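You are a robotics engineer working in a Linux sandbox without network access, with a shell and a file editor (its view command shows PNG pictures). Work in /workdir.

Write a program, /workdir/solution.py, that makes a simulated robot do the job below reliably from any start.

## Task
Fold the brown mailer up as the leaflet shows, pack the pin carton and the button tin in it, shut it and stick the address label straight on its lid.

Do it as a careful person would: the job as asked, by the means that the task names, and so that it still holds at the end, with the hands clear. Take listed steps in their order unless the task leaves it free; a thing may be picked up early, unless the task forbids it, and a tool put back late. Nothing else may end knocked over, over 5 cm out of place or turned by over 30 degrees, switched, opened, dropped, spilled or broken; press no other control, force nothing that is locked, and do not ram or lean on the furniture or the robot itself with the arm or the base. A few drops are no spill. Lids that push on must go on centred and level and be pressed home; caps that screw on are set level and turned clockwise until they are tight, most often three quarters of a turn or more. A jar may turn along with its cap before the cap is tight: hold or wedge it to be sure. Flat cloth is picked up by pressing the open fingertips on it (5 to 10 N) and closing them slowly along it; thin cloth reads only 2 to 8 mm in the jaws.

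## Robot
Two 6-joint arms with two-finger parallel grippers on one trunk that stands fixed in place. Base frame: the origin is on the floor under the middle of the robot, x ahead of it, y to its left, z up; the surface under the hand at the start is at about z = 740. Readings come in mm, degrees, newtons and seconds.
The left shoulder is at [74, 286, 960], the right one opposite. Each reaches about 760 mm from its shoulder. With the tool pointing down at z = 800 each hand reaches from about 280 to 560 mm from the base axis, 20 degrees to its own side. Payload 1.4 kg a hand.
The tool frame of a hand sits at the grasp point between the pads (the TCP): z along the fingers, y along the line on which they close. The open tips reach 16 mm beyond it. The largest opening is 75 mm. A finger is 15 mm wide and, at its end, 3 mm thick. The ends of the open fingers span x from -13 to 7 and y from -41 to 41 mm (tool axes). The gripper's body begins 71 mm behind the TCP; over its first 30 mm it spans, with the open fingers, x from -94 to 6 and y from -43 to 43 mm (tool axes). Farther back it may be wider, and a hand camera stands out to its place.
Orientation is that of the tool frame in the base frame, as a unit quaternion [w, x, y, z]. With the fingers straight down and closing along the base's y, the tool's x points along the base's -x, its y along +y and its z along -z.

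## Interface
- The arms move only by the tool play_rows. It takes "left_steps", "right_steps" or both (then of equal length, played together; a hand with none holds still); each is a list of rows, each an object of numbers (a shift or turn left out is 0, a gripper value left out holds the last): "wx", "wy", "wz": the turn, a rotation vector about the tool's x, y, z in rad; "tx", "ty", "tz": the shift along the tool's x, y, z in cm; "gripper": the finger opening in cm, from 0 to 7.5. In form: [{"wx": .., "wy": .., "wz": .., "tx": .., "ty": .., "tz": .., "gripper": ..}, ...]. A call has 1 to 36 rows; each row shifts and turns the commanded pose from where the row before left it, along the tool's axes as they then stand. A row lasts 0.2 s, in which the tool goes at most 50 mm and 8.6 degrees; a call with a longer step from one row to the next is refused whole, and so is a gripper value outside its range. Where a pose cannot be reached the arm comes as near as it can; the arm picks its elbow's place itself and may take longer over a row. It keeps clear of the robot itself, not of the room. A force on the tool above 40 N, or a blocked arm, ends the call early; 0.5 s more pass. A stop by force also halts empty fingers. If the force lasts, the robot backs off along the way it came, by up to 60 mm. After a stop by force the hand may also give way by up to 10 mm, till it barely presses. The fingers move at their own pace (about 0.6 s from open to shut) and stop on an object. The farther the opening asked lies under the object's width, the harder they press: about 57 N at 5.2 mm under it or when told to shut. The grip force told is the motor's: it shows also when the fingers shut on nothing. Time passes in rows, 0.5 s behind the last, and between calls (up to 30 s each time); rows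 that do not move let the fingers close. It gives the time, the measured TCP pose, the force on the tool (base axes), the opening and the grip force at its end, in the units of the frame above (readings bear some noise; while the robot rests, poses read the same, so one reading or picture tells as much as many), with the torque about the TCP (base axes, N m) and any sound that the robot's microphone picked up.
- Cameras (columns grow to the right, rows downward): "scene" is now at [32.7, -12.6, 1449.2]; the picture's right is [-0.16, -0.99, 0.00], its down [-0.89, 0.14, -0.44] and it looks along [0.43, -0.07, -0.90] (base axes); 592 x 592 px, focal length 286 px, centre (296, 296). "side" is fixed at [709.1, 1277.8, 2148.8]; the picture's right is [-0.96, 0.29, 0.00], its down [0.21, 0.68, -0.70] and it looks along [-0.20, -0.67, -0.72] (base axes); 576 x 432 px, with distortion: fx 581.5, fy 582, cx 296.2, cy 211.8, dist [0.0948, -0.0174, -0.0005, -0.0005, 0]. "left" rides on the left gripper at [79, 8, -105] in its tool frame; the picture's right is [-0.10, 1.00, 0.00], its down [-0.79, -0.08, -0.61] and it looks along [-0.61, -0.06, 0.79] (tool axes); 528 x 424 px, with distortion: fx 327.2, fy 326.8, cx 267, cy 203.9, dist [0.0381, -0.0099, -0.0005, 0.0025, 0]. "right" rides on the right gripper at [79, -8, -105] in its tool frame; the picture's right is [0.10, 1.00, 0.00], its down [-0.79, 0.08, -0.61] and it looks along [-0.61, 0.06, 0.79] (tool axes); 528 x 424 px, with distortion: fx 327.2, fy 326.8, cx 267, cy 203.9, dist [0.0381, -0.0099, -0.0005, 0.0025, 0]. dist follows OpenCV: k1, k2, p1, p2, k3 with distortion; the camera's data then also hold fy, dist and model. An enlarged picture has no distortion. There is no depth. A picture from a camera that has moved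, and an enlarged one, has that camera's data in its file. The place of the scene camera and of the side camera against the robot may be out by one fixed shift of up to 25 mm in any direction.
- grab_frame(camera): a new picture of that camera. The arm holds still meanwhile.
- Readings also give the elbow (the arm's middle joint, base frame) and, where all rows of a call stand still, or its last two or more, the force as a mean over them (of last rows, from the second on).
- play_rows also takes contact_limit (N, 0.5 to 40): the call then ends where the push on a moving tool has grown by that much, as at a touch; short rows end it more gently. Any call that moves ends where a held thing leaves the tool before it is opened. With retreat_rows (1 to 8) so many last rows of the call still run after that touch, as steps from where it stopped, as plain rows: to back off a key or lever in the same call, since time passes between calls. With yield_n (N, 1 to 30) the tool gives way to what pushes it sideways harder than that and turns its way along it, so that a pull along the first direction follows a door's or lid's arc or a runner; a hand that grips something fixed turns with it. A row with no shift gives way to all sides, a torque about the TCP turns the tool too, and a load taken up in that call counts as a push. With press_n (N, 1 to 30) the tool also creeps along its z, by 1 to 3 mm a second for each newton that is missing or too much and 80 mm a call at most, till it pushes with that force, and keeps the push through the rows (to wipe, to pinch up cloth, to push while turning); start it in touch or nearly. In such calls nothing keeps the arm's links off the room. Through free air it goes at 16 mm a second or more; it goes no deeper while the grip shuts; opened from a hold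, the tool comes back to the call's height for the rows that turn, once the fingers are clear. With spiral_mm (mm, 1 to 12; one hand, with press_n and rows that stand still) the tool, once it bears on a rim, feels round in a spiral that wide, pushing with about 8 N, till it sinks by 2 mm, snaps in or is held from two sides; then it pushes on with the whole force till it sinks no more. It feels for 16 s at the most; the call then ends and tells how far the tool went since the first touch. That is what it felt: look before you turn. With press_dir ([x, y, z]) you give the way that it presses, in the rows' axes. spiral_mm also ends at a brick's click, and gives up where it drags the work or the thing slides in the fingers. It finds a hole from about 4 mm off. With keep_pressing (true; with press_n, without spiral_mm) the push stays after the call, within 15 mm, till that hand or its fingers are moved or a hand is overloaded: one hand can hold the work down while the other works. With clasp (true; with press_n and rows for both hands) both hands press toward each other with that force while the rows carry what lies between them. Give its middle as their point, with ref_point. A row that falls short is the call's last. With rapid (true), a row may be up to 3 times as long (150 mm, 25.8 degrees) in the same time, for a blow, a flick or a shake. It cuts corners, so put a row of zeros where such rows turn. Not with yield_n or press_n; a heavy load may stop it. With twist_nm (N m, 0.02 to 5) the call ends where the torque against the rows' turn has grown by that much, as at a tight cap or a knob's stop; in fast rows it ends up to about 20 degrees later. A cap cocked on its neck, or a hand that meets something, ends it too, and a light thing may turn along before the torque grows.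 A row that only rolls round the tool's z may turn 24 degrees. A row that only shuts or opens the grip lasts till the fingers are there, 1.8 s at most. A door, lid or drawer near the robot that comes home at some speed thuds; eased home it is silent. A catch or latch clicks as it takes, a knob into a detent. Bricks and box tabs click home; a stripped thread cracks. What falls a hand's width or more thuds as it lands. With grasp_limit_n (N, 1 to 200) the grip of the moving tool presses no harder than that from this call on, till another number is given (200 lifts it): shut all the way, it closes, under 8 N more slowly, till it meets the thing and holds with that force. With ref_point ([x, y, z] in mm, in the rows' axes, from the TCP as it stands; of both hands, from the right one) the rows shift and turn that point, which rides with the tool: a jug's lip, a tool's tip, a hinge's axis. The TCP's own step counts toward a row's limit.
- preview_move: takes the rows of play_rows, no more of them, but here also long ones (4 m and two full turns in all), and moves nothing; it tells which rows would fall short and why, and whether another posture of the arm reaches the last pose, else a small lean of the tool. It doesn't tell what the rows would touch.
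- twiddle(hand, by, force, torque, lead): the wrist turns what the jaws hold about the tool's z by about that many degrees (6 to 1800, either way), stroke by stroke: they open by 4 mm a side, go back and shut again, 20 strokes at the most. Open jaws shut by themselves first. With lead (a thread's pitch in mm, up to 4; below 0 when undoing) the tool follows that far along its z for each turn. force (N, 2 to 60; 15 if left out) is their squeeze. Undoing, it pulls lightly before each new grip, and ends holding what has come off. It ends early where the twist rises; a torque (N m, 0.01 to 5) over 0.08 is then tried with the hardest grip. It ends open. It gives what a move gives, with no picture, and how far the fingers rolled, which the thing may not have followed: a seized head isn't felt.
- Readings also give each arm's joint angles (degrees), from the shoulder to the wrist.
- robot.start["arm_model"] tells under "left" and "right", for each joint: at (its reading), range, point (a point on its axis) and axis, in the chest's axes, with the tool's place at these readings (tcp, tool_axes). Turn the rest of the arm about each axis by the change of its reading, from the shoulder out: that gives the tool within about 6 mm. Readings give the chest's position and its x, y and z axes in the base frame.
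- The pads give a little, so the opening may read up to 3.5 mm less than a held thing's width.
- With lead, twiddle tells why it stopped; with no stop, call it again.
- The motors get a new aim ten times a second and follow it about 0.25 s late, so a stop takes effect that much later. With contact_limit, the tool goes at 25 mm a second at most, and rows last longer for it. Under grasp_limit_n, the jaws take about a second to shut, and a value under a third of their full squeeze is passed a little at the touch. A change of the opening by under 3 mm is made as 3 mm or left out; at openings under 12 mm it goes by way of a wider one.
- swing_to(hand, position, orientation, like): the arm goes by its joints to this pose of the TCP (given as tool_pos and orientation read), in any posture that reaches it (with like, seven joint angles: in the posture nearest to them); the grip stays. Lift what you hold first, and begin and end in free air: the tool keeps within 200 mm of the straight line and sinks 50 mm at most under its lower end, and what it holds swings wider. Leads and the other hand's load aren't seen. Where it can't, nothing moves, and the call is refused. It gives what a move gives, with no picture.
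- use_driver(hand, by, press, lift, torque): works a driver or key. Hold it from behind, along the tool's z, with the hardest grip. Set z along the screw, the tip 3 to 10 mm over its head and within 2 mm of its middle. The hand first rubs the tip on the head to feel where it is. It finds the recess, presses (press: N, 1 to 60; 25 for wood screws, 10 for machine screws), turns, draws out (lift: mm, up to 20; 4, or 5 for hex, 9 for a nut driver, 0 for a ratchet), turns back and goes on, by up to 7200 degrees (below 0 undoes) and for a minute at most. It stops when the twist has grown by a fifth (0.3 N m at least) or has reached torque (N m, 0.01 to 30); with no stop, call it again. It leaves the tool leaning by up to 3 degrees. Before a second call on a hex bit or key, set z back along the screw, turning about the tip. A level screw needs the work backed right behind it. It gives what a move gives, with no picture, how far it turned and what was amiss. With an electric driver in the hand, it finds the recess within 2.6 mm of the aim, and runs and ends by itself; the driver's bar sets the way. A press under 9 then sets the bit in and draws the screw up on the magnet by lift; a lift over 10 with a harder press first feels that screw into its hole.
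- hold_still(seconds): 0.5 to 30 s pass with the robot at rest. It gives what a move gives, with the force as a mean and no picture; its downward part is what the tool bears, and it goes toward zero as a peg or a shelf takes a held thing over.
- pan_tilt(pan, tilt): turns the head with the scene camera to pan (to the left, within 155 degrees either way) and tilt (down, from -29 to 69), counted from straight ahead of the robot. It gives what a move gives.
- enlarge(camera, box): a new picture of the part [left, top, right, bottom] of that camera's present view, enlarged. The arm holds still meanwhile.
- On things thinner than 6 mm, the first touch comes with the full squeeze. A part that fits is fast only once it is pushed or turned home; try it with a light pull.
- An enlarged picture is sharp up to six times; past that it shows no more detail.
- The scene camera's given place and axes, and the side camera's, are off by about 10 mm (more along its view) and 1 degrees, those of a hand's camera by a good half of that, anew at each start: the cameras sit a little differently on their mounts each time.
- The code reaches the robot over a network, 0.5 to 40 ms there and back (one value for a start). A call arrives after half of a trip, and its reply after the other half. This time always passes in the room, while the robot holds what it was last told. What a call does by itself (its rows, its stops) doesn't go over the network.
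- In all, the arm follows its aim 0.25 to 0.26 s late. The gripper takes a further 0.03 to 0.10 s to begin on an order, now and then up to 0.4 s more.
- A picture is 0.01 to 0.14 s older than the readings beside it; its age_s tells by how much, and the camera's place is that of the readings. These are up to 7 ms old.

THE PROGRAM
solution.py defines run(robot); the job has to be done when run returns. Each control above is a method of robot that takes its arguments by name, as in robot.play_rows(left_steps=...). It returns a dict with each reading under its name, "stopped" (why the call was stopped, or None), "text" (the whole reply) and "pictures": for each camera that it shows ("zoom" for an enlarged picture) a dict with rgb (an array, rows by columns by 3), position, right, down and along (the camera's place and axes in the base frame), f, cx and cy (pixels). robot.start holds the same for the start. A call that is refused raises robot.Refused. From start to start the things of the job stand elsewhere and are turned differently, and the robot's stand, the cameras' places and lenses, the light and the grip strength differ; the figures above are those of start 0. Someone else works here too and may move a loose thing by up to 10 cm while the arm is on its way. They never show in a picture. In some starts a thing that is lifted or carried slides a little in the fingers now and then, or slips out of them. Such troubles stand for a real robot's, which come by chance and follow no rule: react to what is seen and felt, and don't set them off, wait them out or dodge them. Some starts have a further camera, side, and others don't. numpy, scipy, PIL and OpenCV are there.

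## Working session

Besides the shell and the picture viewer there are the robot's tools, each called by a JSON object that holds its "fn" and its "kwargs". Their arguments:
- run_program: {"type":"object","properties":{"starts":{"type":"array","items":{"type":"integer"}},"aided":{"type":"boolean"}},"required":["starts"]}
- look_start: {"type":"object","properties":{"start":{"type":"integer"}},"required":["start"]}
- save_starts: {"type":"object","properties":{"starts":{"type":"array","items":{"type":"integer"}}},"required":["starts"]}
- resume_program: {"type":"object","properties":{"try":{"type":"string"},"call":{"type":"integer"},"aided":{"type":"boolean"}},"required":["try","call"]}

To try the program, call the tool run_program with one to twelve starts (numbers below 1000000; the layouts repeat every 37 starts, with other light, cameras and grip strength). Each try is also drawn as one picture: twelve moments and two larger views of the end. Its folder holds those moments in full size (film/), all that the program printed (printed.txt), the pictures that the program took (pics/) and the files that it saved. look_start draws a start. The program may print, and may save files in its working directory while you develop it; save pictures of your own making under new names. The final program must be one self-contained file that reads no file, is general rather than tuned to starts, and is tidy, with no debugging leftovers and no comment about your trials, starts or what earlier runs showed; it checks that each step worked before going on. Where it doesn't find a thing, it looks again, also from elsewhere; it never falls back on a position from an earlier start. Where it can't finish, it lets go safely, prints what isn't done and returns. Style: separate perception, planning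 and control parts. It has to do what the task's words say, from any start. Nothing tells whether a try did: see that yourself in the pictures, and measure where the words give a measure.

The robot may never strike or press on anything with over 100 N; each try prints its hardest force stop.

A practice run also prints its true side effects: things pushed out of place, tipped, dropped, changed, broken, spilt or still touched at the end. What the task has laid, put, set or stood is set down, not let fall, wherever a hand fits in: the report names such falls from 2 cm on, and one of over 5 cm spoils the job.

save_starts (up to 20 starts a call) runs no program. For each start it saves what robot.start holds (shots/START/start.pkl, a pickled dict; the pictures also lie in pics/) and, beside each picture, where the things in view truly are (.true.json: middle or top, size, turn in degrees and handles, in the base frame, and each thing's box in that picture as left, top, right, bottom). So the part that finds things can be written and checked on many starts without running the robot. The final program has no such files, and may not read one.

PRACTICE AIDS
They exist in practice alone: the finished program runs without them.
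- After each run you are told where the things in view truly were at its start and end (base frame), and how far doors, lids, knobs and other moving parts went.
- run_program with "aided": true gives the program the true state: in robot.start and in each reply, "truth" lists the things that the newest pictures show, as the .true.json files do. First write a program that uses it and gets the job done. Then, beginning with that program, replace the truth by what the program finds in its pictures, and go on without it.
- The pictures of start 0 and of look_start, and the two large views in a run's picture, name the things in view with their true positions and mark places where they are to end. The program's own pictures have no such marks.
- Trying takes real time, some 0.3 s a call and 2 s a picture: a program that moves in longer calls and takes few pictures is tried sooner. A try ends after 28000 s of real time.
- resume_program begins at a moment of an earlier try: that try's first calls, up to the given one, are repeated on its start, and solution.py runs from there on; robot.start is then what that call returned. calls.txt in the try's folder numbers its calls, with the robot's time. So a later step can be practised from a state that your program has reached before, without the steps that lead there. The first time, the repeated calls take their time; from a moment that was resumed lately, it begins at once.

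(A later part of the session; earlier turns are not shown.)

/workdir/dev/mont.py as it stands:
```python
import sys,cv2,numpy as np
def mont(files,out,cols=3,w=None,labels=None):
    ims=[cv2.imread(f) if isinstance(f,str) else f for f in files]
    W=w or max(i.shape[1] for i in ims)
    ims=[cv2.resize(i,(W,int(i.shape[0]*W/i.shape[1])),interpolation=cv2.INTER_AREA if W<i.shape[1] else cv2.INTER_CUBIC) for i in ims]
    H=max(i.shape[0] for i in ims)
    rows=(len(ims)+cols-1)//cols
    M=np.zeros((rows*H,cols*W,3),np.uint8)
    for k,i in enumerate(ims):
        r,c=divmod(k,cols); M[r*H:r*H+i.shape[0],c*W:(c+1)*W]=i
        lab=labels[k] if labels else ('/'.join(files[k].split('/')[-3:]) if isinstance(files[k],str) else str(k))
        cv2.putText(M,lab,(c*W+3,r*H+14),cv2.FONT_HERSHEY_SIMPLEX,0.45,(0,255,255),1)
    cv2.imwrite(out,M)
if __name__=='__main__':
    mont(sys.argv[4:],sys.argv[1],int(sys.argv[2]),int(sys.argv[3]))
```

View /tmp/m.png

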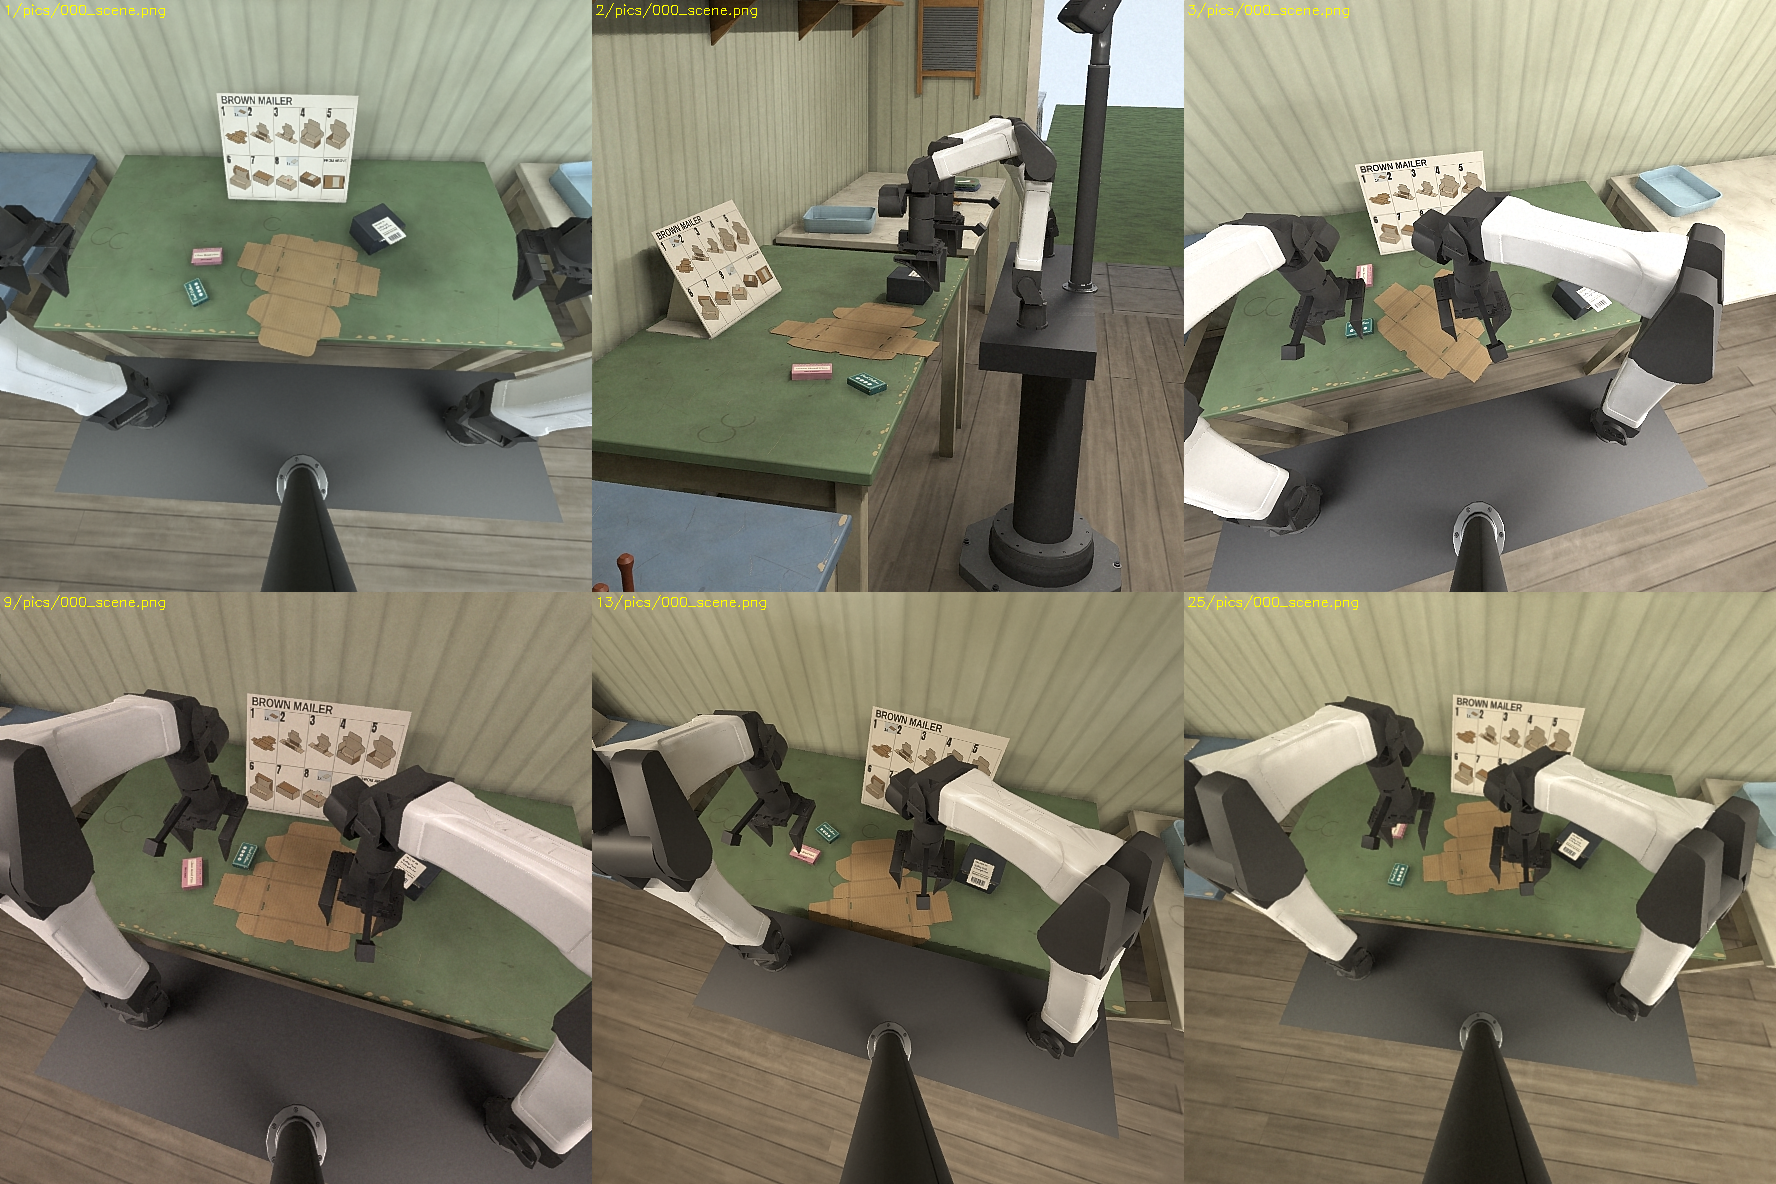

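```bash
cd /workdir; cat > /tmp/a.py <<'E'
import json,glob,pickle
import numpy as np
for s in range(40):
    d=pickle.load(open(f'shots/{s}/start.pkl','rb'))
    p=d['pictures']
    print(s, p['scene']['position'].round(), p['scene']['along'].round(2), round(p['scene']['f']), p['scene']['rgb'].shape[:2], 'dist' in p['scene'], '| side', p['side']['position'].round() if 'side' in p else None, round(p['side']['f']), '|', round(p['left']['f']), p['left']['rgb'].shape[:2], d.get('head pan, tilt'), np.round(d['left_tool_pos']), np.round(d['right_tool_pos']), d['chest position'][2])
E
python3 /tmp/a.py
cat > solution.py <<'E'
import numpy as np
def run(robot):
    r=robot.enlarge(camera='scene', box=[210,85,365,210])
    print(r['text'])
    r=robot.enlarge(camera='scene', box=[215,100,300,160])
    r=robot.enlarge(camera='scene', box=[275,100,360,160])
    r=robot.enlarge(camera='scene', box=[215,150,300,210])
    r=robot.enlarge(camera='scene', box=[275,150,360,210])
    r=robot.enlarge(camera='scene', box=[230,215,390,375])
    r=robot.enlarge(camera='scene', box=[335,185,425,275])
    for t in robot.start['truth']: print(t)
    print([m for m in dir(robot) if not m.startswith('_')])
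E
```

```text
0 [  33.  -13. 1449.] [ 0.44 -0.07 -0.9 ] 286 (592, 592) False | side [ 709. 1278. 2149.] 582 | 327 (424, 528) [-9.1, 63.9] [272.  41. 956.] [ 335. -209.  955.] 960.0
1 [  37.    5. 1452.] [ 0.47  0.03 -0.88] 263 (592, 592) False | side [ 464. 1064. 2130.] 582 | 327 (424, 528) [3.4, 62.1] [ 236.  486. 1016.] [ 278. -431.  982.] 960.0
2 [  20. 2068. 1504.] [ 0.22 -0.92 -0.32] 813 (592, 592) False | side [ 484. 1506. 1350.] 582 | 327 (424, 528) None [270. 323. 955.] [272.  28. 956.] 960.0
3 [  44.  -21. 1461.] [ 0.54 -0.13 -0.83] 256 (592, 592) False | side [ 639. 1021. 2197.] 582 | 327 (424, 528) [-13.1, 56.3] [336. 209. 956.] [ 266.  -72. 1000.] 960.0
4 [  31.   -4. 1447.] [ 0.41 -0.02 -0.91] 279 (592, 592) False | side [ 585. 1572. 1408.] 582 | 327 (424, 528) [-3.2, 65.5] [306. 138. 955.] [ 337. -206.  956.] 960.2
5 [  36.   -7. 1451.] [ 0.46 -0.04 -0.89] 307 (592, 592) False | side [ 787. 1673. 1221.] 582 | 327 (424, 528) [-5.1, 62.5] [307. 137. 955.] [ 373. -188.  956.] 960.0
6 [  35.   11. 1451.] [ 0.45  0.06 -0.89] 227 (592, 592) False | side [ 209. 1234. 1650.] 582 | 327 (424, 528) [7.5, 62.9] [ 271.  290. 1027.] [273.  16. 957.] 960.1
7 [  45.    8. 1459.] [ 0.54  0.05 -0.84] 270 (592, 592) False | side [ 518. 1314. 1922.] 582 | 327 (424, 528) [5.2, 57.2] [320. 288. 982.] [273. -29. 956.] 960.0
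8 [  24.   -8. 1443.] [ 0.36 -0.04 -0.93] 230 (592, 592) False | side [ -369. -3802.  2237.] 582 | 327 (424, 528) [-6.2, 68.8] [359. 164. 956.] [ 314. -114.  956.] 960.1
9 [  38.   23. 1455.] [ 0.48  0.13 -0.86] 298 (592, 592) False | side [ 754. 1675. 1223.] 582 | 327 (424, 528) [15.4, 59.8] [351. 293. 955.] [274.  -9. 956.] 960.1
10 [  27.  -29. 1448.] [ 0.4  -0.16 -0.9 ] 274 (592, 592) False | side [ -277. -3420.  1834.] 582 | 327 (424, 528) [-21.8, 64.7] [268.  49. 956.] [ 316. -238.  955.] 960.1
11 [  34.   14. 1451.] [ 0.45  0.08 -0.89] 222 (592, 592) False | side [ 573. 1480. 1530.] 582 | 327 (424, 528) [9.9, 62.9] [327. 222. 956.] [ 290. -410.  977.] 960.1
12 [  39.   14. 1454.] [ 0.49  0.08 -0.87] 305 (592, 592) False | side [ -342. -3746.  1714.] 582 | 327 (424, 528) [9.1, 60.3] [310. 248. 955.] [273.  -4. 956.] 959.9
13 [  31.   21. 1449.] [ 0.43  0.12 -0.9 ] 244 (592, 592) False | side [ -249. -3050.  2037.] 582 | 327 (424, 528) [15.3, 63.8] [301. 360. 955.] [273.  22. 956.] 960.0
14 [  43.   -3. 1457.] [ 0.52 -0.02 -0.85] 297 (592, 592) False | side [ 521. 1043. 2127.] 582 | 327 (424, 528) [-1.8, 58.5] [329. 521. 955.] [ 308. -130.  955.] 959.9
15 [  34.   16. 1450.] [ 0.44  0.09 -0.89] 235 (592, 592) False | side [  -35. -2663.  1984.] 582 | 327 (424, 528) [11.4, 63.1] [316. 382. 955.] [273.  14. 956.] 960.0
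16 [  21.   21. 1443.] [ 0.35  0.11 -0.93] 295 (592, 592) False | side [  -92. -2270.  1410.] 582 | 327 (424, 528) [17.7, 68.8] [293. 267. 987.] [ 309. -368.  953.] 960.0
17 [  44.   21. 1460.] [ 0.53  0.13 -0.84] 296 (592, 592) False | side [ 438. 2272. 1874.] 582 | 327 (424, 528) [13.4, 56.9] [291. 361. 955.] [274.  11. 956.] 960.1
18 [  27.    4. 1445.] [ 0.39  0.02 -0.92] 300 (592, 592) False | side [ 435. 1525. 1222.] 582 | 327 (424, 528) [3.2, 67.3] [321. 234. 955.] [326. -78. 956.] 960.0
19 [  38.    7. 1453.] [ 0.48  0.04 -0.88] 259 (592, 592) False | side [  90. 1659. 1232.] 582 | 327 (424, 528) [4.9, 61.1] [307. 250. 955.] [270. -55. 956.] 960.0
20 [ -35. 1502. 1289.] [ 0.33 -0.89 -0.32] 813 (592, 592) False | side [-681. 2106. 1441.] 582 | 327 (424, 528) None [339. 283. 955.] [274. -23. 956.] 959.9
21 [  47.   15. 1462.] [ 0.56  0.09 -0.83] 234 (592, 592) False | side [ 930. 1779. 1299.] 582 | 327 (424, 528) [9.3, 55.7] [ 304.  350. 1002.] [273.  -1. 956.] 960.1
22 [  43.    7. 1457.] [ 0.52  0.04 -0.85] 301 (592, 592) False | side [ 568. 1865. 1742.] 582 | 327 (424, 528) [4.8, 58.5] [333. 214. 955.] [271. -40. 983.] 960.1
23 [  64.   -7. 1481.] [ 0.71 -0.05 -0.71] 246 (592, 592) False | side [ 738. 2026. 1393.] 582 | 327 (424, 528) [-3.7, 44.9] [238. 487. 996.] [262. -73. 987.] 959.9
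24 [  44.  -26. 1462.] [ 0.54 -0.16 -0.83] 226 (592, 592) False | side [ 276. 1524. 1637.] 582 | 327 (424, 528) [-16.1, 55.6] [358. 166. 956.] [ 355. -173.  956.] 960.1
25 [  31.   11. 1448.] [ 0.42  0.06 -0.91] 239 (592, 592) False | side [ -502. -3594.  1919.] 582 | 327 (424, 528) [7.9, 64.8] [329. 220. 982.] [272. -29. 956.] 960.2
26 [  43.   31. 1461.] [ 0.53  0.18 -0.83] 231 (592, 592) False | side [ 838. 2290. 1258.] 582 | 327 (424, 528) [19.2, 55.8] [268. 390. 955.] [273.  10. 956.] 960.0
27 [  41.  -10. 1455.] [ 0.5  -0.06 -0.86] 280 (592, 592) False | side [ 492. 1365. 1411.] 582 | 327 (424, 528) [-6.4, 59.7] [ 262.   76. 1018.] [ 356. -171.  956.] 960.0
28 [  57.   -2. 1472.] [ 0.64 -0.01 -0.77] 285 (592, 592) False | side [ -738. -3251.  2157.] 582 | 327 (424, 528) [-1.0, 50.0] [356. 171. 956.] [323. -82. 956.] 960.1
29 [ -37. 1017. 1299.] [ 0.37 -0.83 -0.41] 700 (592, 592) False | side [-898. 1665. 2093.] 582 | 327 (424, 528) None [ 290.  325. 1029.] [274.   9. 956.] 960.1
30 [  52.  -12. 1466.] [ 0.6  -0.08 -0.8 ] 243 (592, 592) False | side [ 867. 1334. 2202.] 582 | 327 (424, 528) [-7.2, 52.8] [326. 525. 956.] [ 314. -111.  956.] 960.2
31 [  37.   12. 1452.] [ 0.47  0.07 -0.88] 266 (592, 592) False | side [ 469. 1425. 1370.] 582 | 327 (424, 528) [8.2, 61.6] [309. 131. 986.] [ 311. -121.  956.] 960.0
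32 [  40.   13. 1455.] [ 0.5   0.07 -0.87] 284 (592, 592) False | side [ -286. -2479.  1756.] 582 | 327 (424, 528) [8.4, 60.0] [304. 335. 982.] [273. -21. 956.] 960.1
33 [  40.   28. 1458.] [ 0.51  0.17 -0.85] 278 (592, 592) False | side [ 449. 1668. 1223.] 582 | 327 (424, 528) [18.2, 57.7] [272. 290. 955.] [271.  39. 956.] 959.9
34 [  31.   -5. 1447.] [ 0.41 -0.03 -0.91] 286 (592, 592) False | side [ 183. 1063. 1610.] 582 | 327 (424, 528) [-3.6, 65.5] [ 295.  158. 1023.] [ 311. -123.  956.] 959.9
35 [  48.   11. 1462.] [ 0.56  0.07 -0.82] 261 (592, 592) False | side [ 219. 1121. 1503.] 582 | 327 (424, 528) [6.7, 55.4] [ 291.  269. 1002.] [272. -14. 956.] 960.0
36 [  37.   13. 1453.] [ 0.47  0.07 -0.88] 300 (592, 592) False | side [ 870. 1481. 2181.] 582 | 327 (424, 528) [8.7, 61.3] [325. 227. 955.] [268. -51. 956.] 960.0
37 [  32.  -14. 1448.] [ 0.43 -0.08 -0.9 ] 267 (592, 592) False | side [ 505. 1479. 1380.] 582 | 327 (424, 528) [-10.3, 64.4] [273.  28. 956.] [ 322. -229. 1024.] 960.1
38 [  41.    6. 1455.] [ 0.5   0.03 -0.87] 307 (592, 592) False | side [ 543. 2088. 2125.] 582 | 327 (424, 528) [3.9, 59.9] [321. 234. 955.] [ 314. -113.  956.] 960.1
39 [  40.   23. 1457.] [ 0.51  0.14 -0.85] 251 (592, 592) False | side [ 793. 2162. 1298.] 582 | 327 (424, 528) [14.9, 58.4] [342. 385. 956.] [273.  -4. 956.] 960.1
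```

{"fn": "run_program", "kwargs": {"starts": [1], "aided": true}}

```text
start 1: the program ran to its end; ended at 0 s after 7 calls; force stops 0; side effects: none; picture: runs/003_start1/film.png
truly, at the start (base frame, mm): brown mailer middle [483.0, -1.0, 741.0], turned 78.0 degrees; pin carton middle [509.0, 314.0, 748.0], turned -84.0 degrees; brown mailer inside top [479.0, 0.0, 743.0], turned 78.0 degrees; button tin middle [382.0, 321.0, 748.0], turned 32.0 degrees; address label middle [576.0, -236.0, 815.0], turned -57.0 degrees; brown mailer left inner wall middle [444.0, -183.0, 741.0], turned to 0.0 degrees (shut 90.0, open 0.0); brown mailer left wall top middle [451.0, -152.0, 741.0], turned to 0.0 degrees (shut 90.0, open 0.0); brown mailer left back ear middle [380.0, -95.0, 741.0], turned to 0.0 degrees (shut 90.0, open 0.0); brown mailer left outer wall middle [458.0, -120.0, 741.0], turned to -0.0 degrees (shut 90.0, open 0.0); brown mailer left lid wing middle [300.0, -67.0, 741.0], turned to 0.0 degrees (shut 90.0, open 0.0); label feeder middle [610.0, -214.0, 777.0], turned -57.0 degrees
truly, at the end (base frame, mm): brown mailer middle [483.0, -1.0, 741.0], turned 78.0 degrees; pin carton middle [509.0, 314.0, 748.0], turned -84.0 degrees; brown mailer inside top [479.0, 0.0, 743.0], turned 78.0 degrees; button tin middle [382.0, 321.0, 748.0], turned 32.0 degrees; address label middle [576.0, -236.0, 815.0], turned -57.0 degrees; brown mailer left inner wall middle [444.0, -183.0, 741.0], turned to 0.0 degrees (shut 90.0, open 0.0); brown mailer left wall top middle [451.0, -152.0, 741.0], turned to 0.0 degrees (shut 90.0, open 0.0); brown mailer left back ear middle [380.0, -95.0, 741.0], turned to 0.0 degrees (shut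 90.0, open 0.0); brown mailer left outer wall middle [458.0, -120.0, 741.0], turned to -0.0 degrees (shut 90.0, open 0.0); brown mailer left lid wing middle [300.0, -67.0, 741.0], turned to 0.0 degrees (shut 90.0, open 0.0); label feeder middle [610.0, -214.0, 777.0], turned -57.0 degrees
truly, parts that move: brown mailer left inner wall turns from 90 (shut) to 0 (open) degrees: 0 at the start, 0 to 0 on the way, 0 at the end; brown mailer left wall top turns from 90 (shut) to 0 (open) degrees: 0 at the start, 0 to 0 on the way, 0 at the end; brown mailer left back ear turns from 90 (shut) to 0 (open) degrees: 0 at the start, 0 to 0 on the way, 0 at the end; brown mailer left outer wall turns from 90 (shut) to 0 (open) degrees: -0 at the start, -0 to -0 on the way, -0 at the end; brown mailer left lid wing turns from 90 (shut) to 0 (open) degrees: 0 at the start, 0 to 0 on the way, 0 at the end
3.82 times; it has an f, cx and cy of its own
{'name': 'brown mailer', 'centre': [483.0, -1.0, 741.0], 'size': [186.0, 108.0, 3.0], 'yaw': 78.0, 'tilt': 0, 'foot_top_z': [740.0, 743.0]}
{'name': 'pin carton', 'centre': [509.0, 314.0, 748.0], 'size': [90.0, 52.0, 17.0], 'yaw': -84.0, 'tilt': 0, 'foot_top_z': [740.0, 757.0]}
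{'name': 'brown mailer inside', 'top': [479.0, 0.0, 743.0], 'size': [142.0, 81.0], 'yaw': 78.0}
{'name': 'button tin', 'centre': [382.0, 321.0, 748.0], 'size': [80.0, 50.0, 17.0], 'yaw': 32.0, 'tilt': 0, 'foot_top_z': [740.0, 757.0]}
{'name': 'address label', 'centre': [576.0, -236.0, 815.0], 'size': [60.0, 85.0, 0.0], 'yaw': -57.0, 'tilt': 0, 'foot_top_z': [814.0, 816.0]}
{'name': 'brown mailer left inner wall', 'centre': [444.0, -183.0, 741.0], 'handles': [[440.0, -203.0, 741.0]], 'moves': 'turns', 'axis': [-0.98, 0.21, 0.0], 'pivot': [450.0, -155.0, 741.0], 'now': 0.0, 'shut_open': [90.0, 0.0]}
{'name': 'brown mailer left wall top', 'centre': [451.0, -152.0, 741.0], 'moves': 'turns', 'axis': [-0.98, 0.21, 0.0], 'pivot': [452.0, -149.0, 741.0], 'now': 0.0, 'shut_open': [90.0, 0.0]}
{'name': 'brown mailer left back ear', 'centre': [380.0, -95.0, 741.0], 'handles': [[380.0, -113.0, 741.0]], 'moves': 'turns', 'axis': [-0.98, 0.21, 0.0], 'pivot': [383.0, -71.0, 741.0], 'now': 0.0, 'shut_open': [90.0, 0.0]}
{'name': 'brown mailer left outer wall', 'centre': [458.0, -120.0, 741.0], 'moves': 'turns', 'axis': [-0.98, 0.21, 0.0], 'pivot': [464.0, -92.0, 741.0], 'now': -0.0, 'shut_open': [90.0, 0.0]}
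{'name': 'brown mailer left lid wing', 'centre': [300.0, -67.0, 741.0], 'handles': [[286.0, -84.0, 741.0]], 'moves': 'turns', 'axis': [-0.98, 0.21, 0.0], 'pivot': [307.0, -47.0, 741.0], 'now': 0.0, 'shut_open': [90.0, 0.0]}
{'name': 'label feeder', 'centre': [610.0, -214.0, 777.0], 'size': [120.0, 118.0, 75.0], 'yaw': -57.0, 'tilt': 0, 'foot_top_z': [740.0, 815.0]}
['Refused', 'start']
```

```bash
cd /workdir; ls -R runs; cat runs/003_start1/calls.txt; python3 dev/mont.py /tmp/m.png 2 800 runs/003_start1/pics/00[2-5]*zoom*.png
```

```text
runs:
003_start1

runs/003_start1:
calls.txt
film
film.png
pics
printed.txt
solution.py

runs/003_start1/film:
00_0s.png
01_0s.png
02_0s.png
03_0s.png
04_0s.png
05_0s.png
06_0s.png
07_0s.png
08_0s.png
09_0s.png
10_0s.png
11_0s.png

runs/003_start1/pics:
000_left.json
000_left.png
000_right.json
000_right.png
000_scene.json
000_scene.png
000_side.json
000_side.png
001_zoom.json
001_zoom.png
002_zoom.json
002_zoom.png
003_zoom.json
003_zoom.png
004_zoom.json
004_zoom.png
005_zoom.json
005_zoom.png
006_zoom.json
006_zoom.png
007_zoom.json
007_zoom.png
1 0.1 s enlarge
2 0.1 s enlarge
3 0.1 s enlarge
4 0.2 s enlarge
5 0.2 s enlarge
6 0.3 s enlarge
7 0.3 s enlarge
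```

View /tmp/m.png

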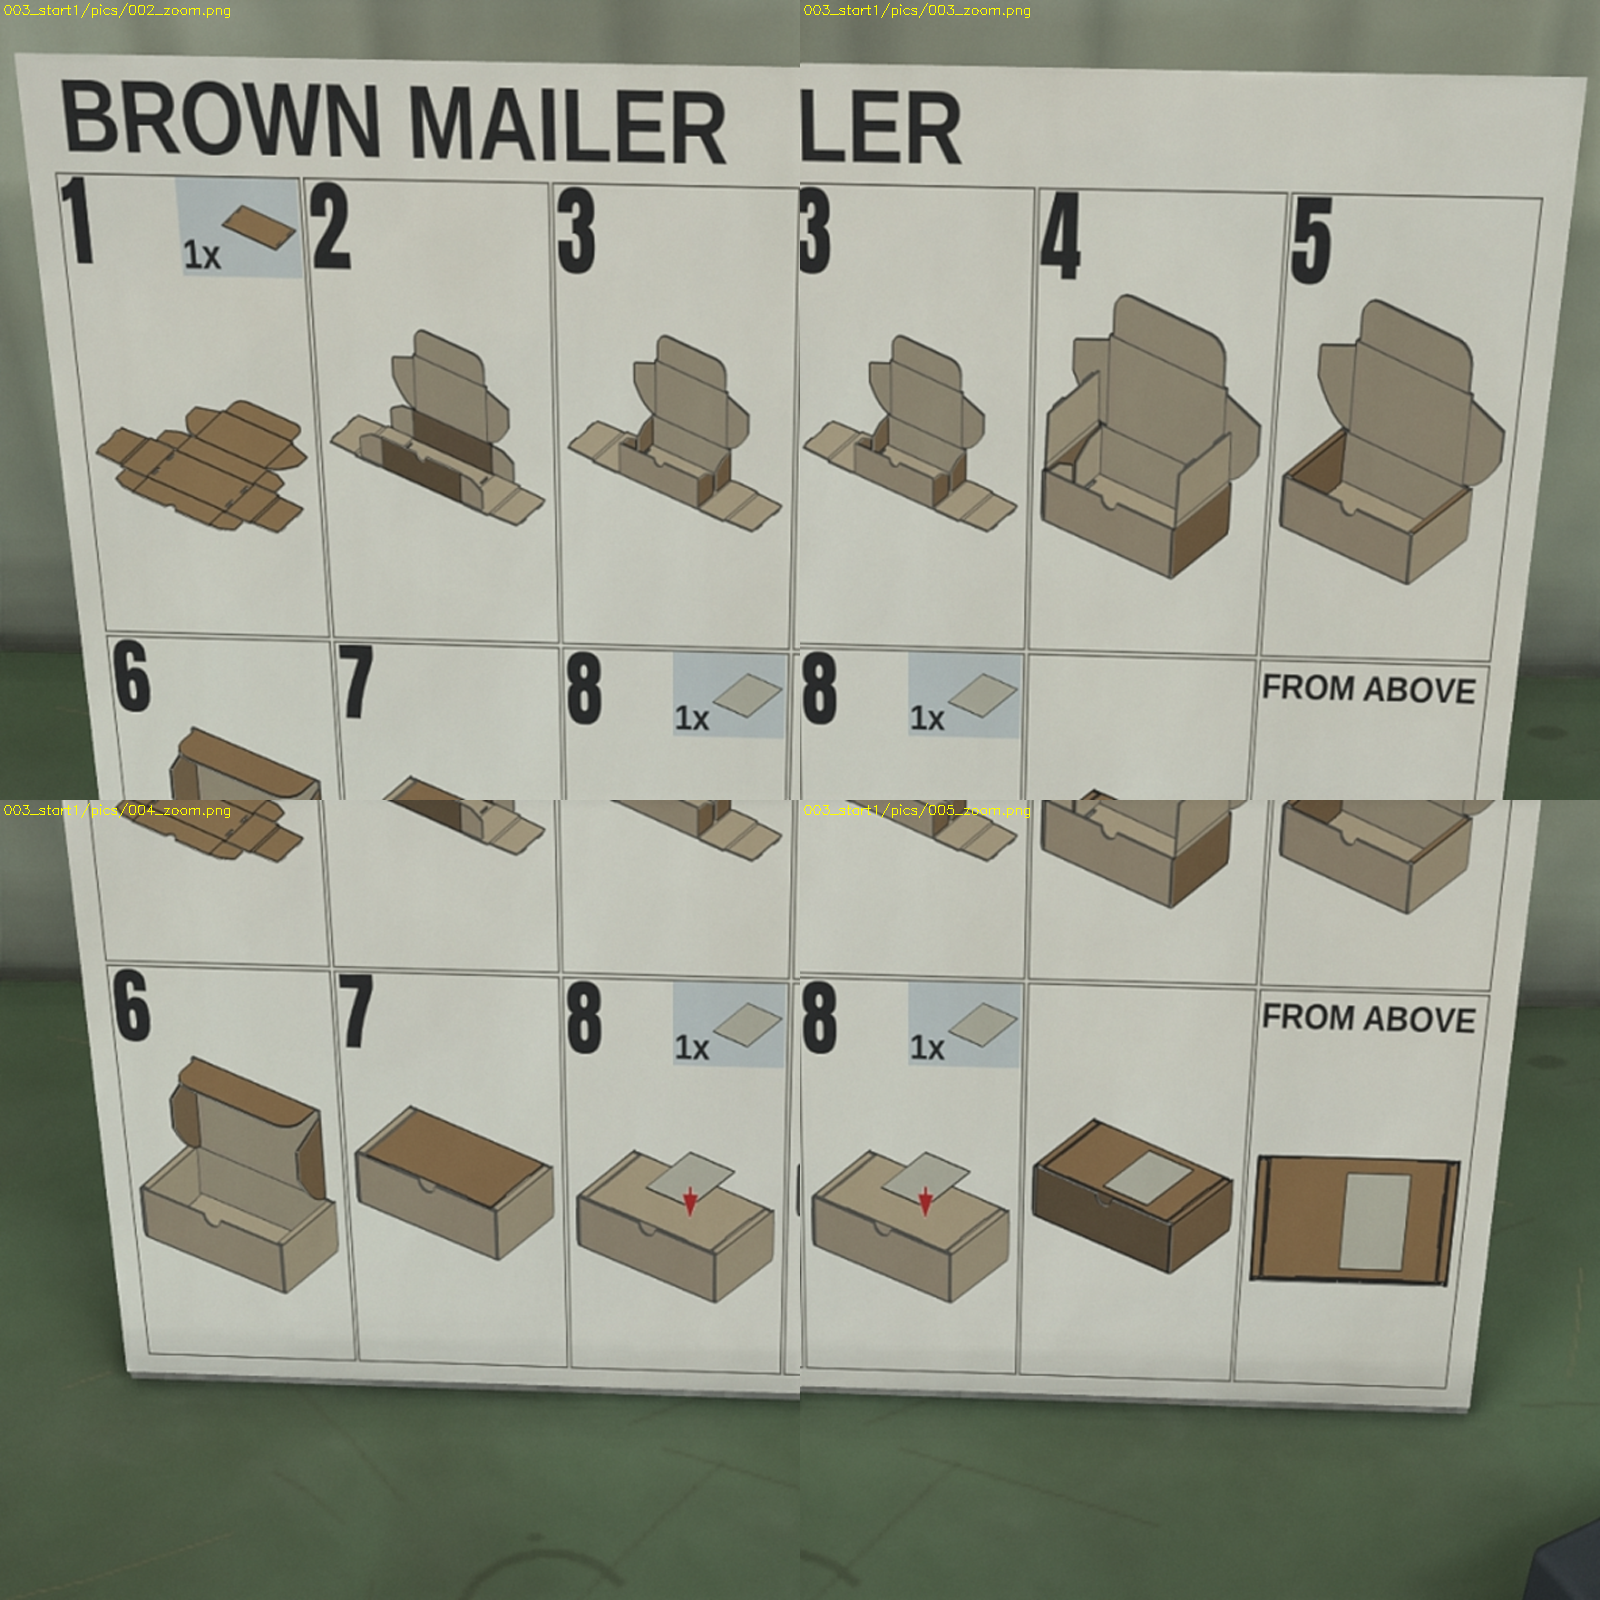

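```bash
cd /workdir; python3 dev/mont.py /tmp/m.png 2 900 runs/003_start1/pics/00[67]*zoom*.png; cat runs/003_start1/pics/006_zoom.json
```

```text
{"position": [36.8, 4.9, 1451.6], "right": [0.0591, -0.9983, 0.0], "down": [-0.8825, -0.0522, -0.4675], "along": [0.4666, 0.0276, -0.884], "f": 974.3, "cx": 244.2, "cy": 299.7, "age_s": 0.025}
```

View /tmp/m.png

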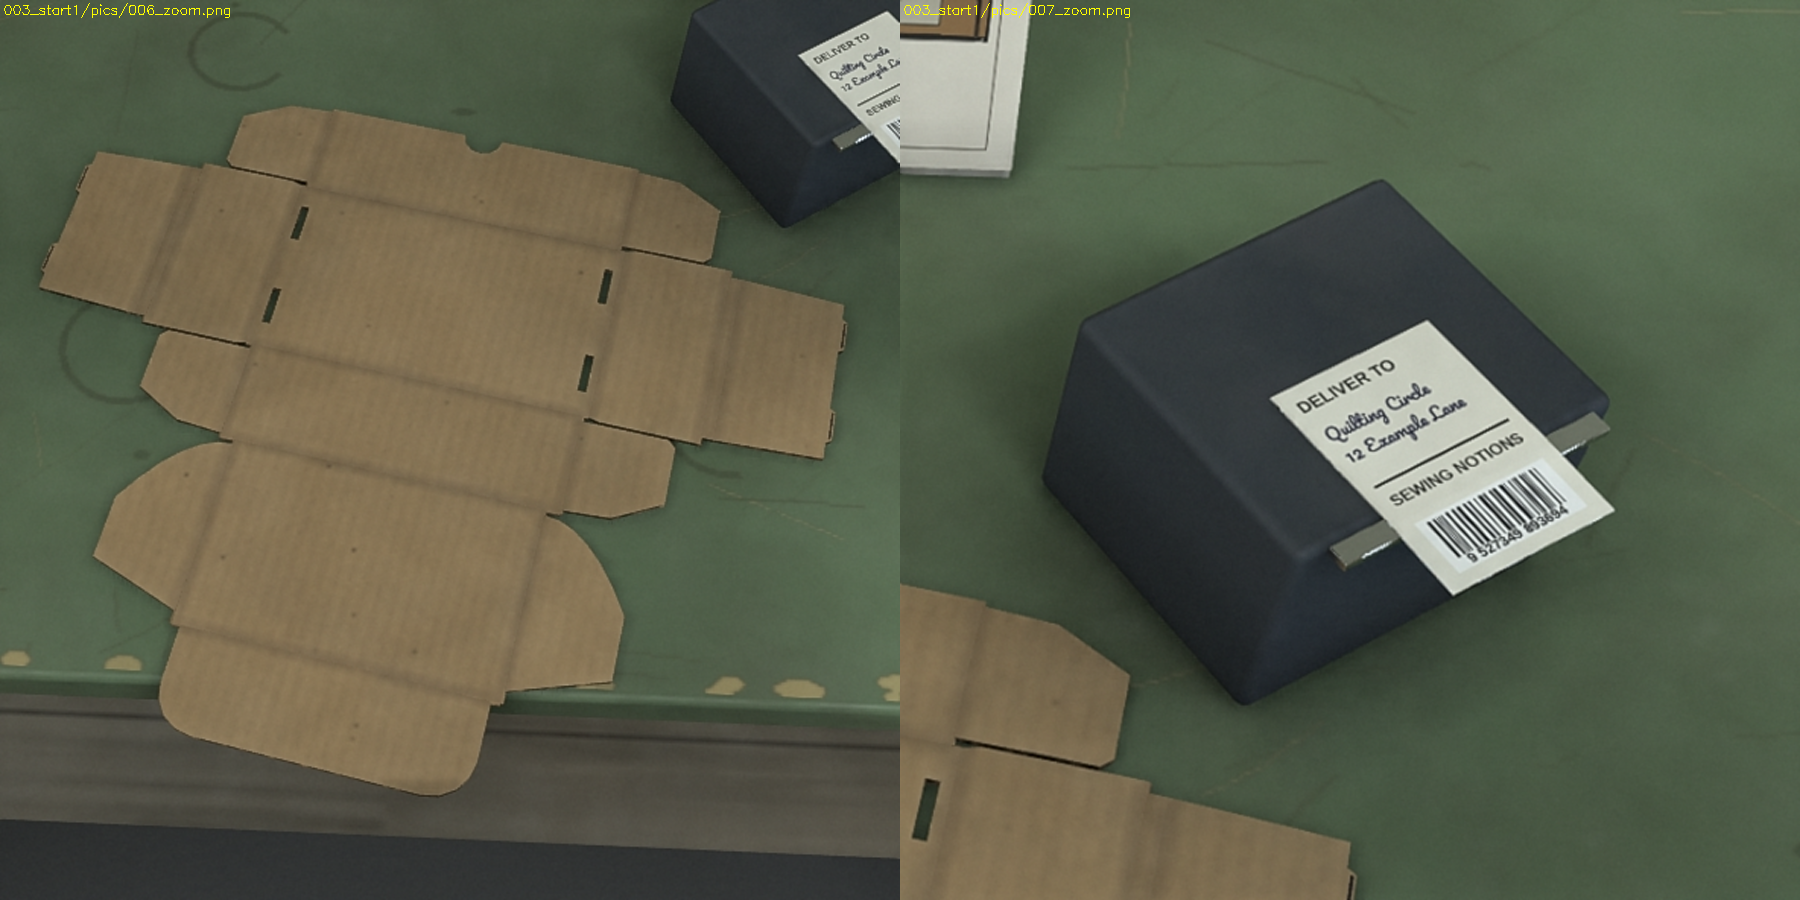

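View /workdir/runs/003_start1/film.png

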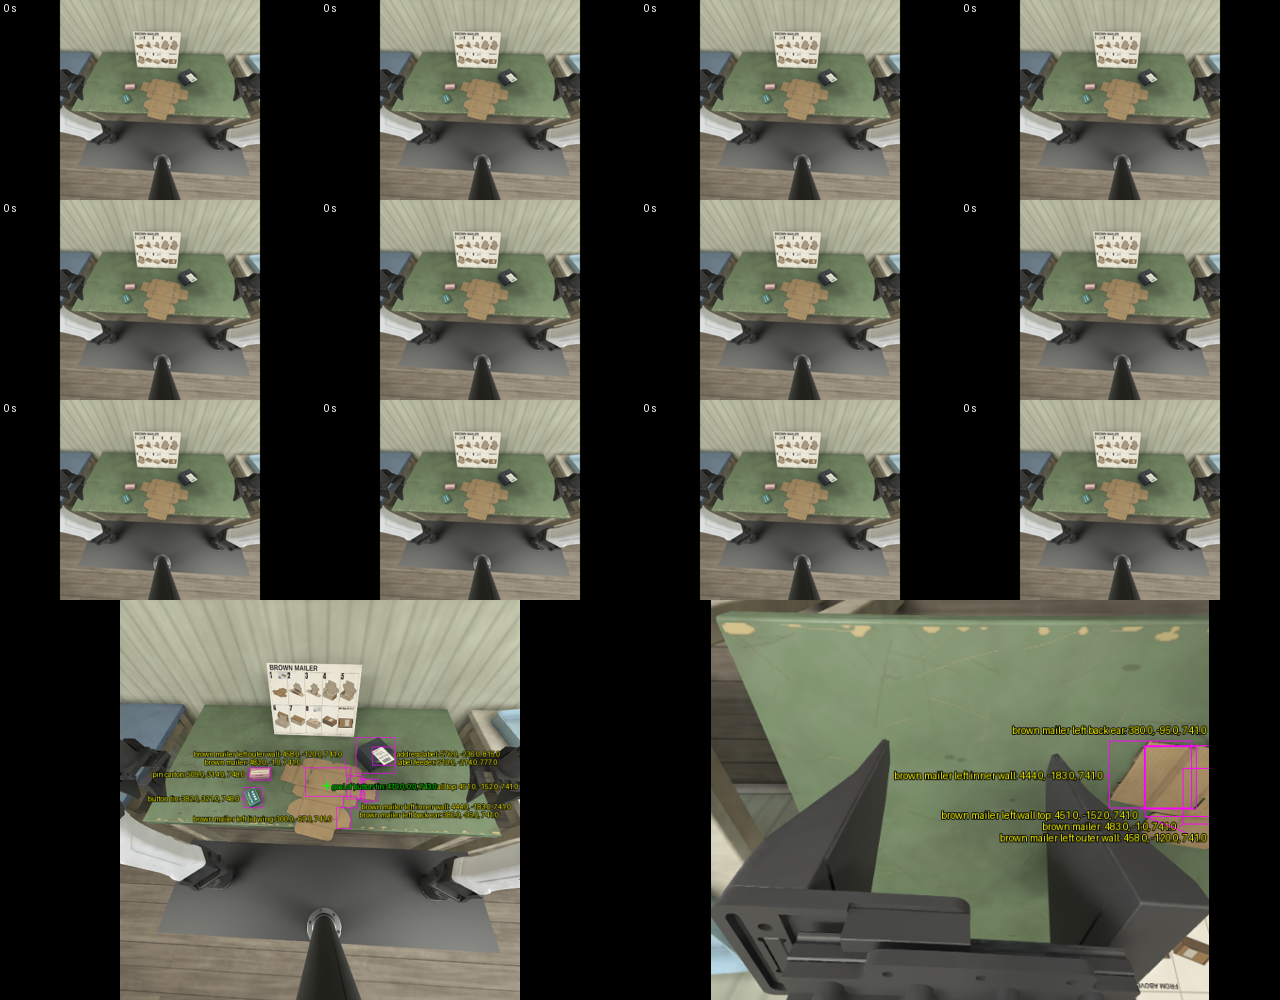

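```bash
cd /workdir; which gcc g++ cc clang; python3 -c "
import numpy,scipy,cv2,PIL;print(numpy.__version__,scipy.__version__,cv2.__version__,PIL.__version__)
import importlib
for m in ['matplotlib','numba','sklearn','torch']:
    print(m, importlib.util.find_spec(m) is not None)
"
cat > /tmp/a.py <<'E'
import json,glob,pickle,collections
import numpy as np
A=collections.defaultdict(list)
for s in range(37):
    T={}
    for f in glob.glob(f'shots/{s}/pics/*.true.json'):
        for t in json.load(open(f))['things']: T[t['name']]=t
    m=T['brown mailer']; a=np.radians(m['yaw']); R=np.array([[np.cos(a),-np.sin(a),0],[np.sin(a),np.cos(a),0],[0,0,1]])
    for n,t in T.items():
        if 'pivot' in t:
            A[n].append(np.r_[(np.array(t['pivot'])-m['centre'])@R,(np.array(t['centre'])-m['centre'])@R,np.array(t['axis'])@R,t['now']])
    if 'label feeder' in T:
        f=T['label feeder'];l=T['address label'];a=np.radians(f['yaw']); R=np.array([[np.cos(a),-np.sin(a),0],[np.sin(a),np.cos(a),0],[0,0,1]])
        print(s,((np.array(l['centre'])-f['centre'])@R).round(1),l['yaw']-f['yaw'],f['size'])
for n in sorted(A): print(f'{n:34s}',len(A[n]),np.mean(A[n],0).round(1), np.std(A[n],0).round(1)[[0,1,9]])
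E
python3 /tmp/a.py
```

```text
2.3.5 1.16.1 4.12.0 12.3.0
matplotlib False
numba False
sklearn False
torch False
1 [ -0.1 -40.5  38. ] 0.0 [120.0, 118.0, 75.0]
2 [ -0.2 -40.1  38. ] 0.0 [120.0, 118.0, 75.0]
4 [  0.7 -41.   38. ] 0.0 [120.0, 118.0, 75.0]
5 [  0.7 -40.6  38. ] 0.0 [120.0, 118.0, 75.0]
7 [  0.2 -40.5  38. ] 0.0 [120.0, 118.0, 75.0]
16 [ -0.7 -40.   38. ] 0.0 [120.0, 118.0, 75.0]
19 [ -0.5 -40.3  38. ] 0.0 [120.0, 118.0, 75.0]
22 [  0.3 -40.3  38. ] 0.0 [120.0, 118.0, 75.0]
26 [  0.4 -40.2  38. ] 0.0 [120.0, 118.0, 75.0]
27 [ -0.1 -40.2  38. ] 0.0 [120.0, 118.0, 75.0]
29 [ -0.5 -40.5  38. ] 0.0 [120.0, 118.0, 75.0]
31 [  0.1 -40.2  38. ] 0.0 [120.0, 118.0, 75.0]
36 [ -0.7 -41.2  38. ] 0.0 [120.0, 118.0, 75.0]
brown mailer back wall             30 [-0.1 54.   0.  -0.1 83.2  0.   1.   0.   0.   0. ] [0.5 0.4 0. ]
brown mailer front wall            23 [ -0.1 -54.    0.   -0.1 -82.7   0.   -1.    0.    0.    0. ] [0.6 0.4 0. ]
brown mailer left back ear         24 [ -90.1   83.5    0.  -113.8   81.3    0.    -0.     1.     0.     0. ] [0.6 0.5 0. ]
brown mailer left front ear        22 [ -89.9  -83.8    0.  -113.7  -81.7    0.    -0.     1.     0.     0. ] [0.7 0.6 0. ]
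brown mailer left inner wall       22 [-158.1   -0.2    0.  -186.7   -0.3    0.    -0.     1.     0.     0. ] [0.5 0.8 0. ]
brown mailer left lid wing         24 [ -82.5  162.6    0.  -103.6  164.9    0.    -0.     1.     0.     0. ] [0.8 0.4 0. ]
brown mailer left outer wall       26 [-9.330e+01 -1.000e-01  0.000e+00 -1.225e+02  0.000e+00  0.000e+00
 -0.000e+00  1.000e+00  0.000e+00  0.000e+00] [0.5 0.6 0. ]
brown mailer left wall top         24 [-1.513e+02 -2.000e-01  0.000e+00 -1.549e+02 -1.000e-01  0.000e+00
 -0.000e+00  1.000e+00  0.000e+00  0.000e+00] [0.4 0.8 0. ]
brown mailer lid                   27 [-1.000e-01  1.120e+02  0.000e+00  0.000e+00  1.645e+02  0.000e+00
  1.000e+00  0.000e+00  0.000e+00  0.000e+00] [0.7 0.5 0. ]
brown mailer right back ear        26 [ 89.8  83.8   0.  113.6  81.6   0.    0.   -1.    0.    0. ] [0.7 0.7 0. ]
brown mailer right front ear       24 [ 89.9 -83.8   0.  113.6 -81.8   0.   -0.   -1.    0.    0. ] [0.7 0.6 0. ]
brown mailer right inner wall      23 [ 1.581e+02 -1.000e-01  0.000e+00  1.865e+02 -1.000e-01  0.000e+00
 -0.000e+00 -1.000e+00  0.000e+00  0.000e+00] [0.4 1.  0. ]
brown mailer right lid wing        24 [ 82.1 162.8   0.  103.3 165.    0.   -0.   -1.    0.    0. ] [1.  0.7 0. ]
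brown mailer right outer wall      25 [ 9.340e+01 -1.000e-01  0.000e+00  1.225e+02 -2.000e-01  0.000e+00
 -0.000e+00 -1.000e+00  0.000e+00  0.000e+00] [0.4 0.7 0. ]
brown mailer right wall top        23 [151.2  -0.2   0.  154.7  -0.2   0.   -0.   -1.    0.    0. ] [0.4 1.  0. ]
brown mailer tuck flap             22 [-1.000e-01  2.166e+02  0.000e+00 -1.000e-01  2.423e+02  0.000e+00
  1.000e+00 -0.000e+00  0.000e+00  0.000e+00] [1.2 0.4 0. ]which: no gcc in (/usr/local/sbin:/usr/local/bin:/usr/sbin:/usr/bin:/sbin:/bin)
which: no g++ in (/usr/local/sbin:/usr/local/bin:/usr/sbin:/usr/bin:/sbin:/bin)
which: no cc in (/usr/local/sbin:/usr/local/bin:/usr/sbin:/usr/bin:/sbin:/bin)
which: no clang in (/usr/local/sbin:/usr/local/bin:/usr/sbin:/usr/bin:/sbin:/bin)
```

```bash
cd /workdir; cat > /tmp/a.py <<'E'
import json,cv2,numpy as np
c=json.load(open('runs/003_start1/pics/006_zoom.json')); im=cv2.imread('runs/003_start1/pics/006_zoom.png')
a=np.radians(78);R=np.array([[np.cos(a),-np.sin(a),0],[np.sin(a),np.cos(a),0],[0,0,1]])
S=3
X,Y=np.meshgrid(np.arange(-250,250,1/S),np.arange(300,-140,-1/S))
P=np.stack([X,Y,0*X],-1)@R.T+[483,-1,743]-c['position']
z=P@c['along'];u=P@c['right']/z*c['f']+c['cx']-.5;v=P@c['down']/z*c['f']+c['cy']-.5
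o=cv2.remap(im,u.astype('f4'),v.astype('f4'),cv2.INTER_CUBIC)
cv2.imwrite('/tmp/m.png',o)
E
python3 /tmp/a.py; python3 dev/mont.py /tmp/m2.png 2 900 shots/2/pics/000_left.png shots/2/pics/000_right.png
```

```text
(no output)
```

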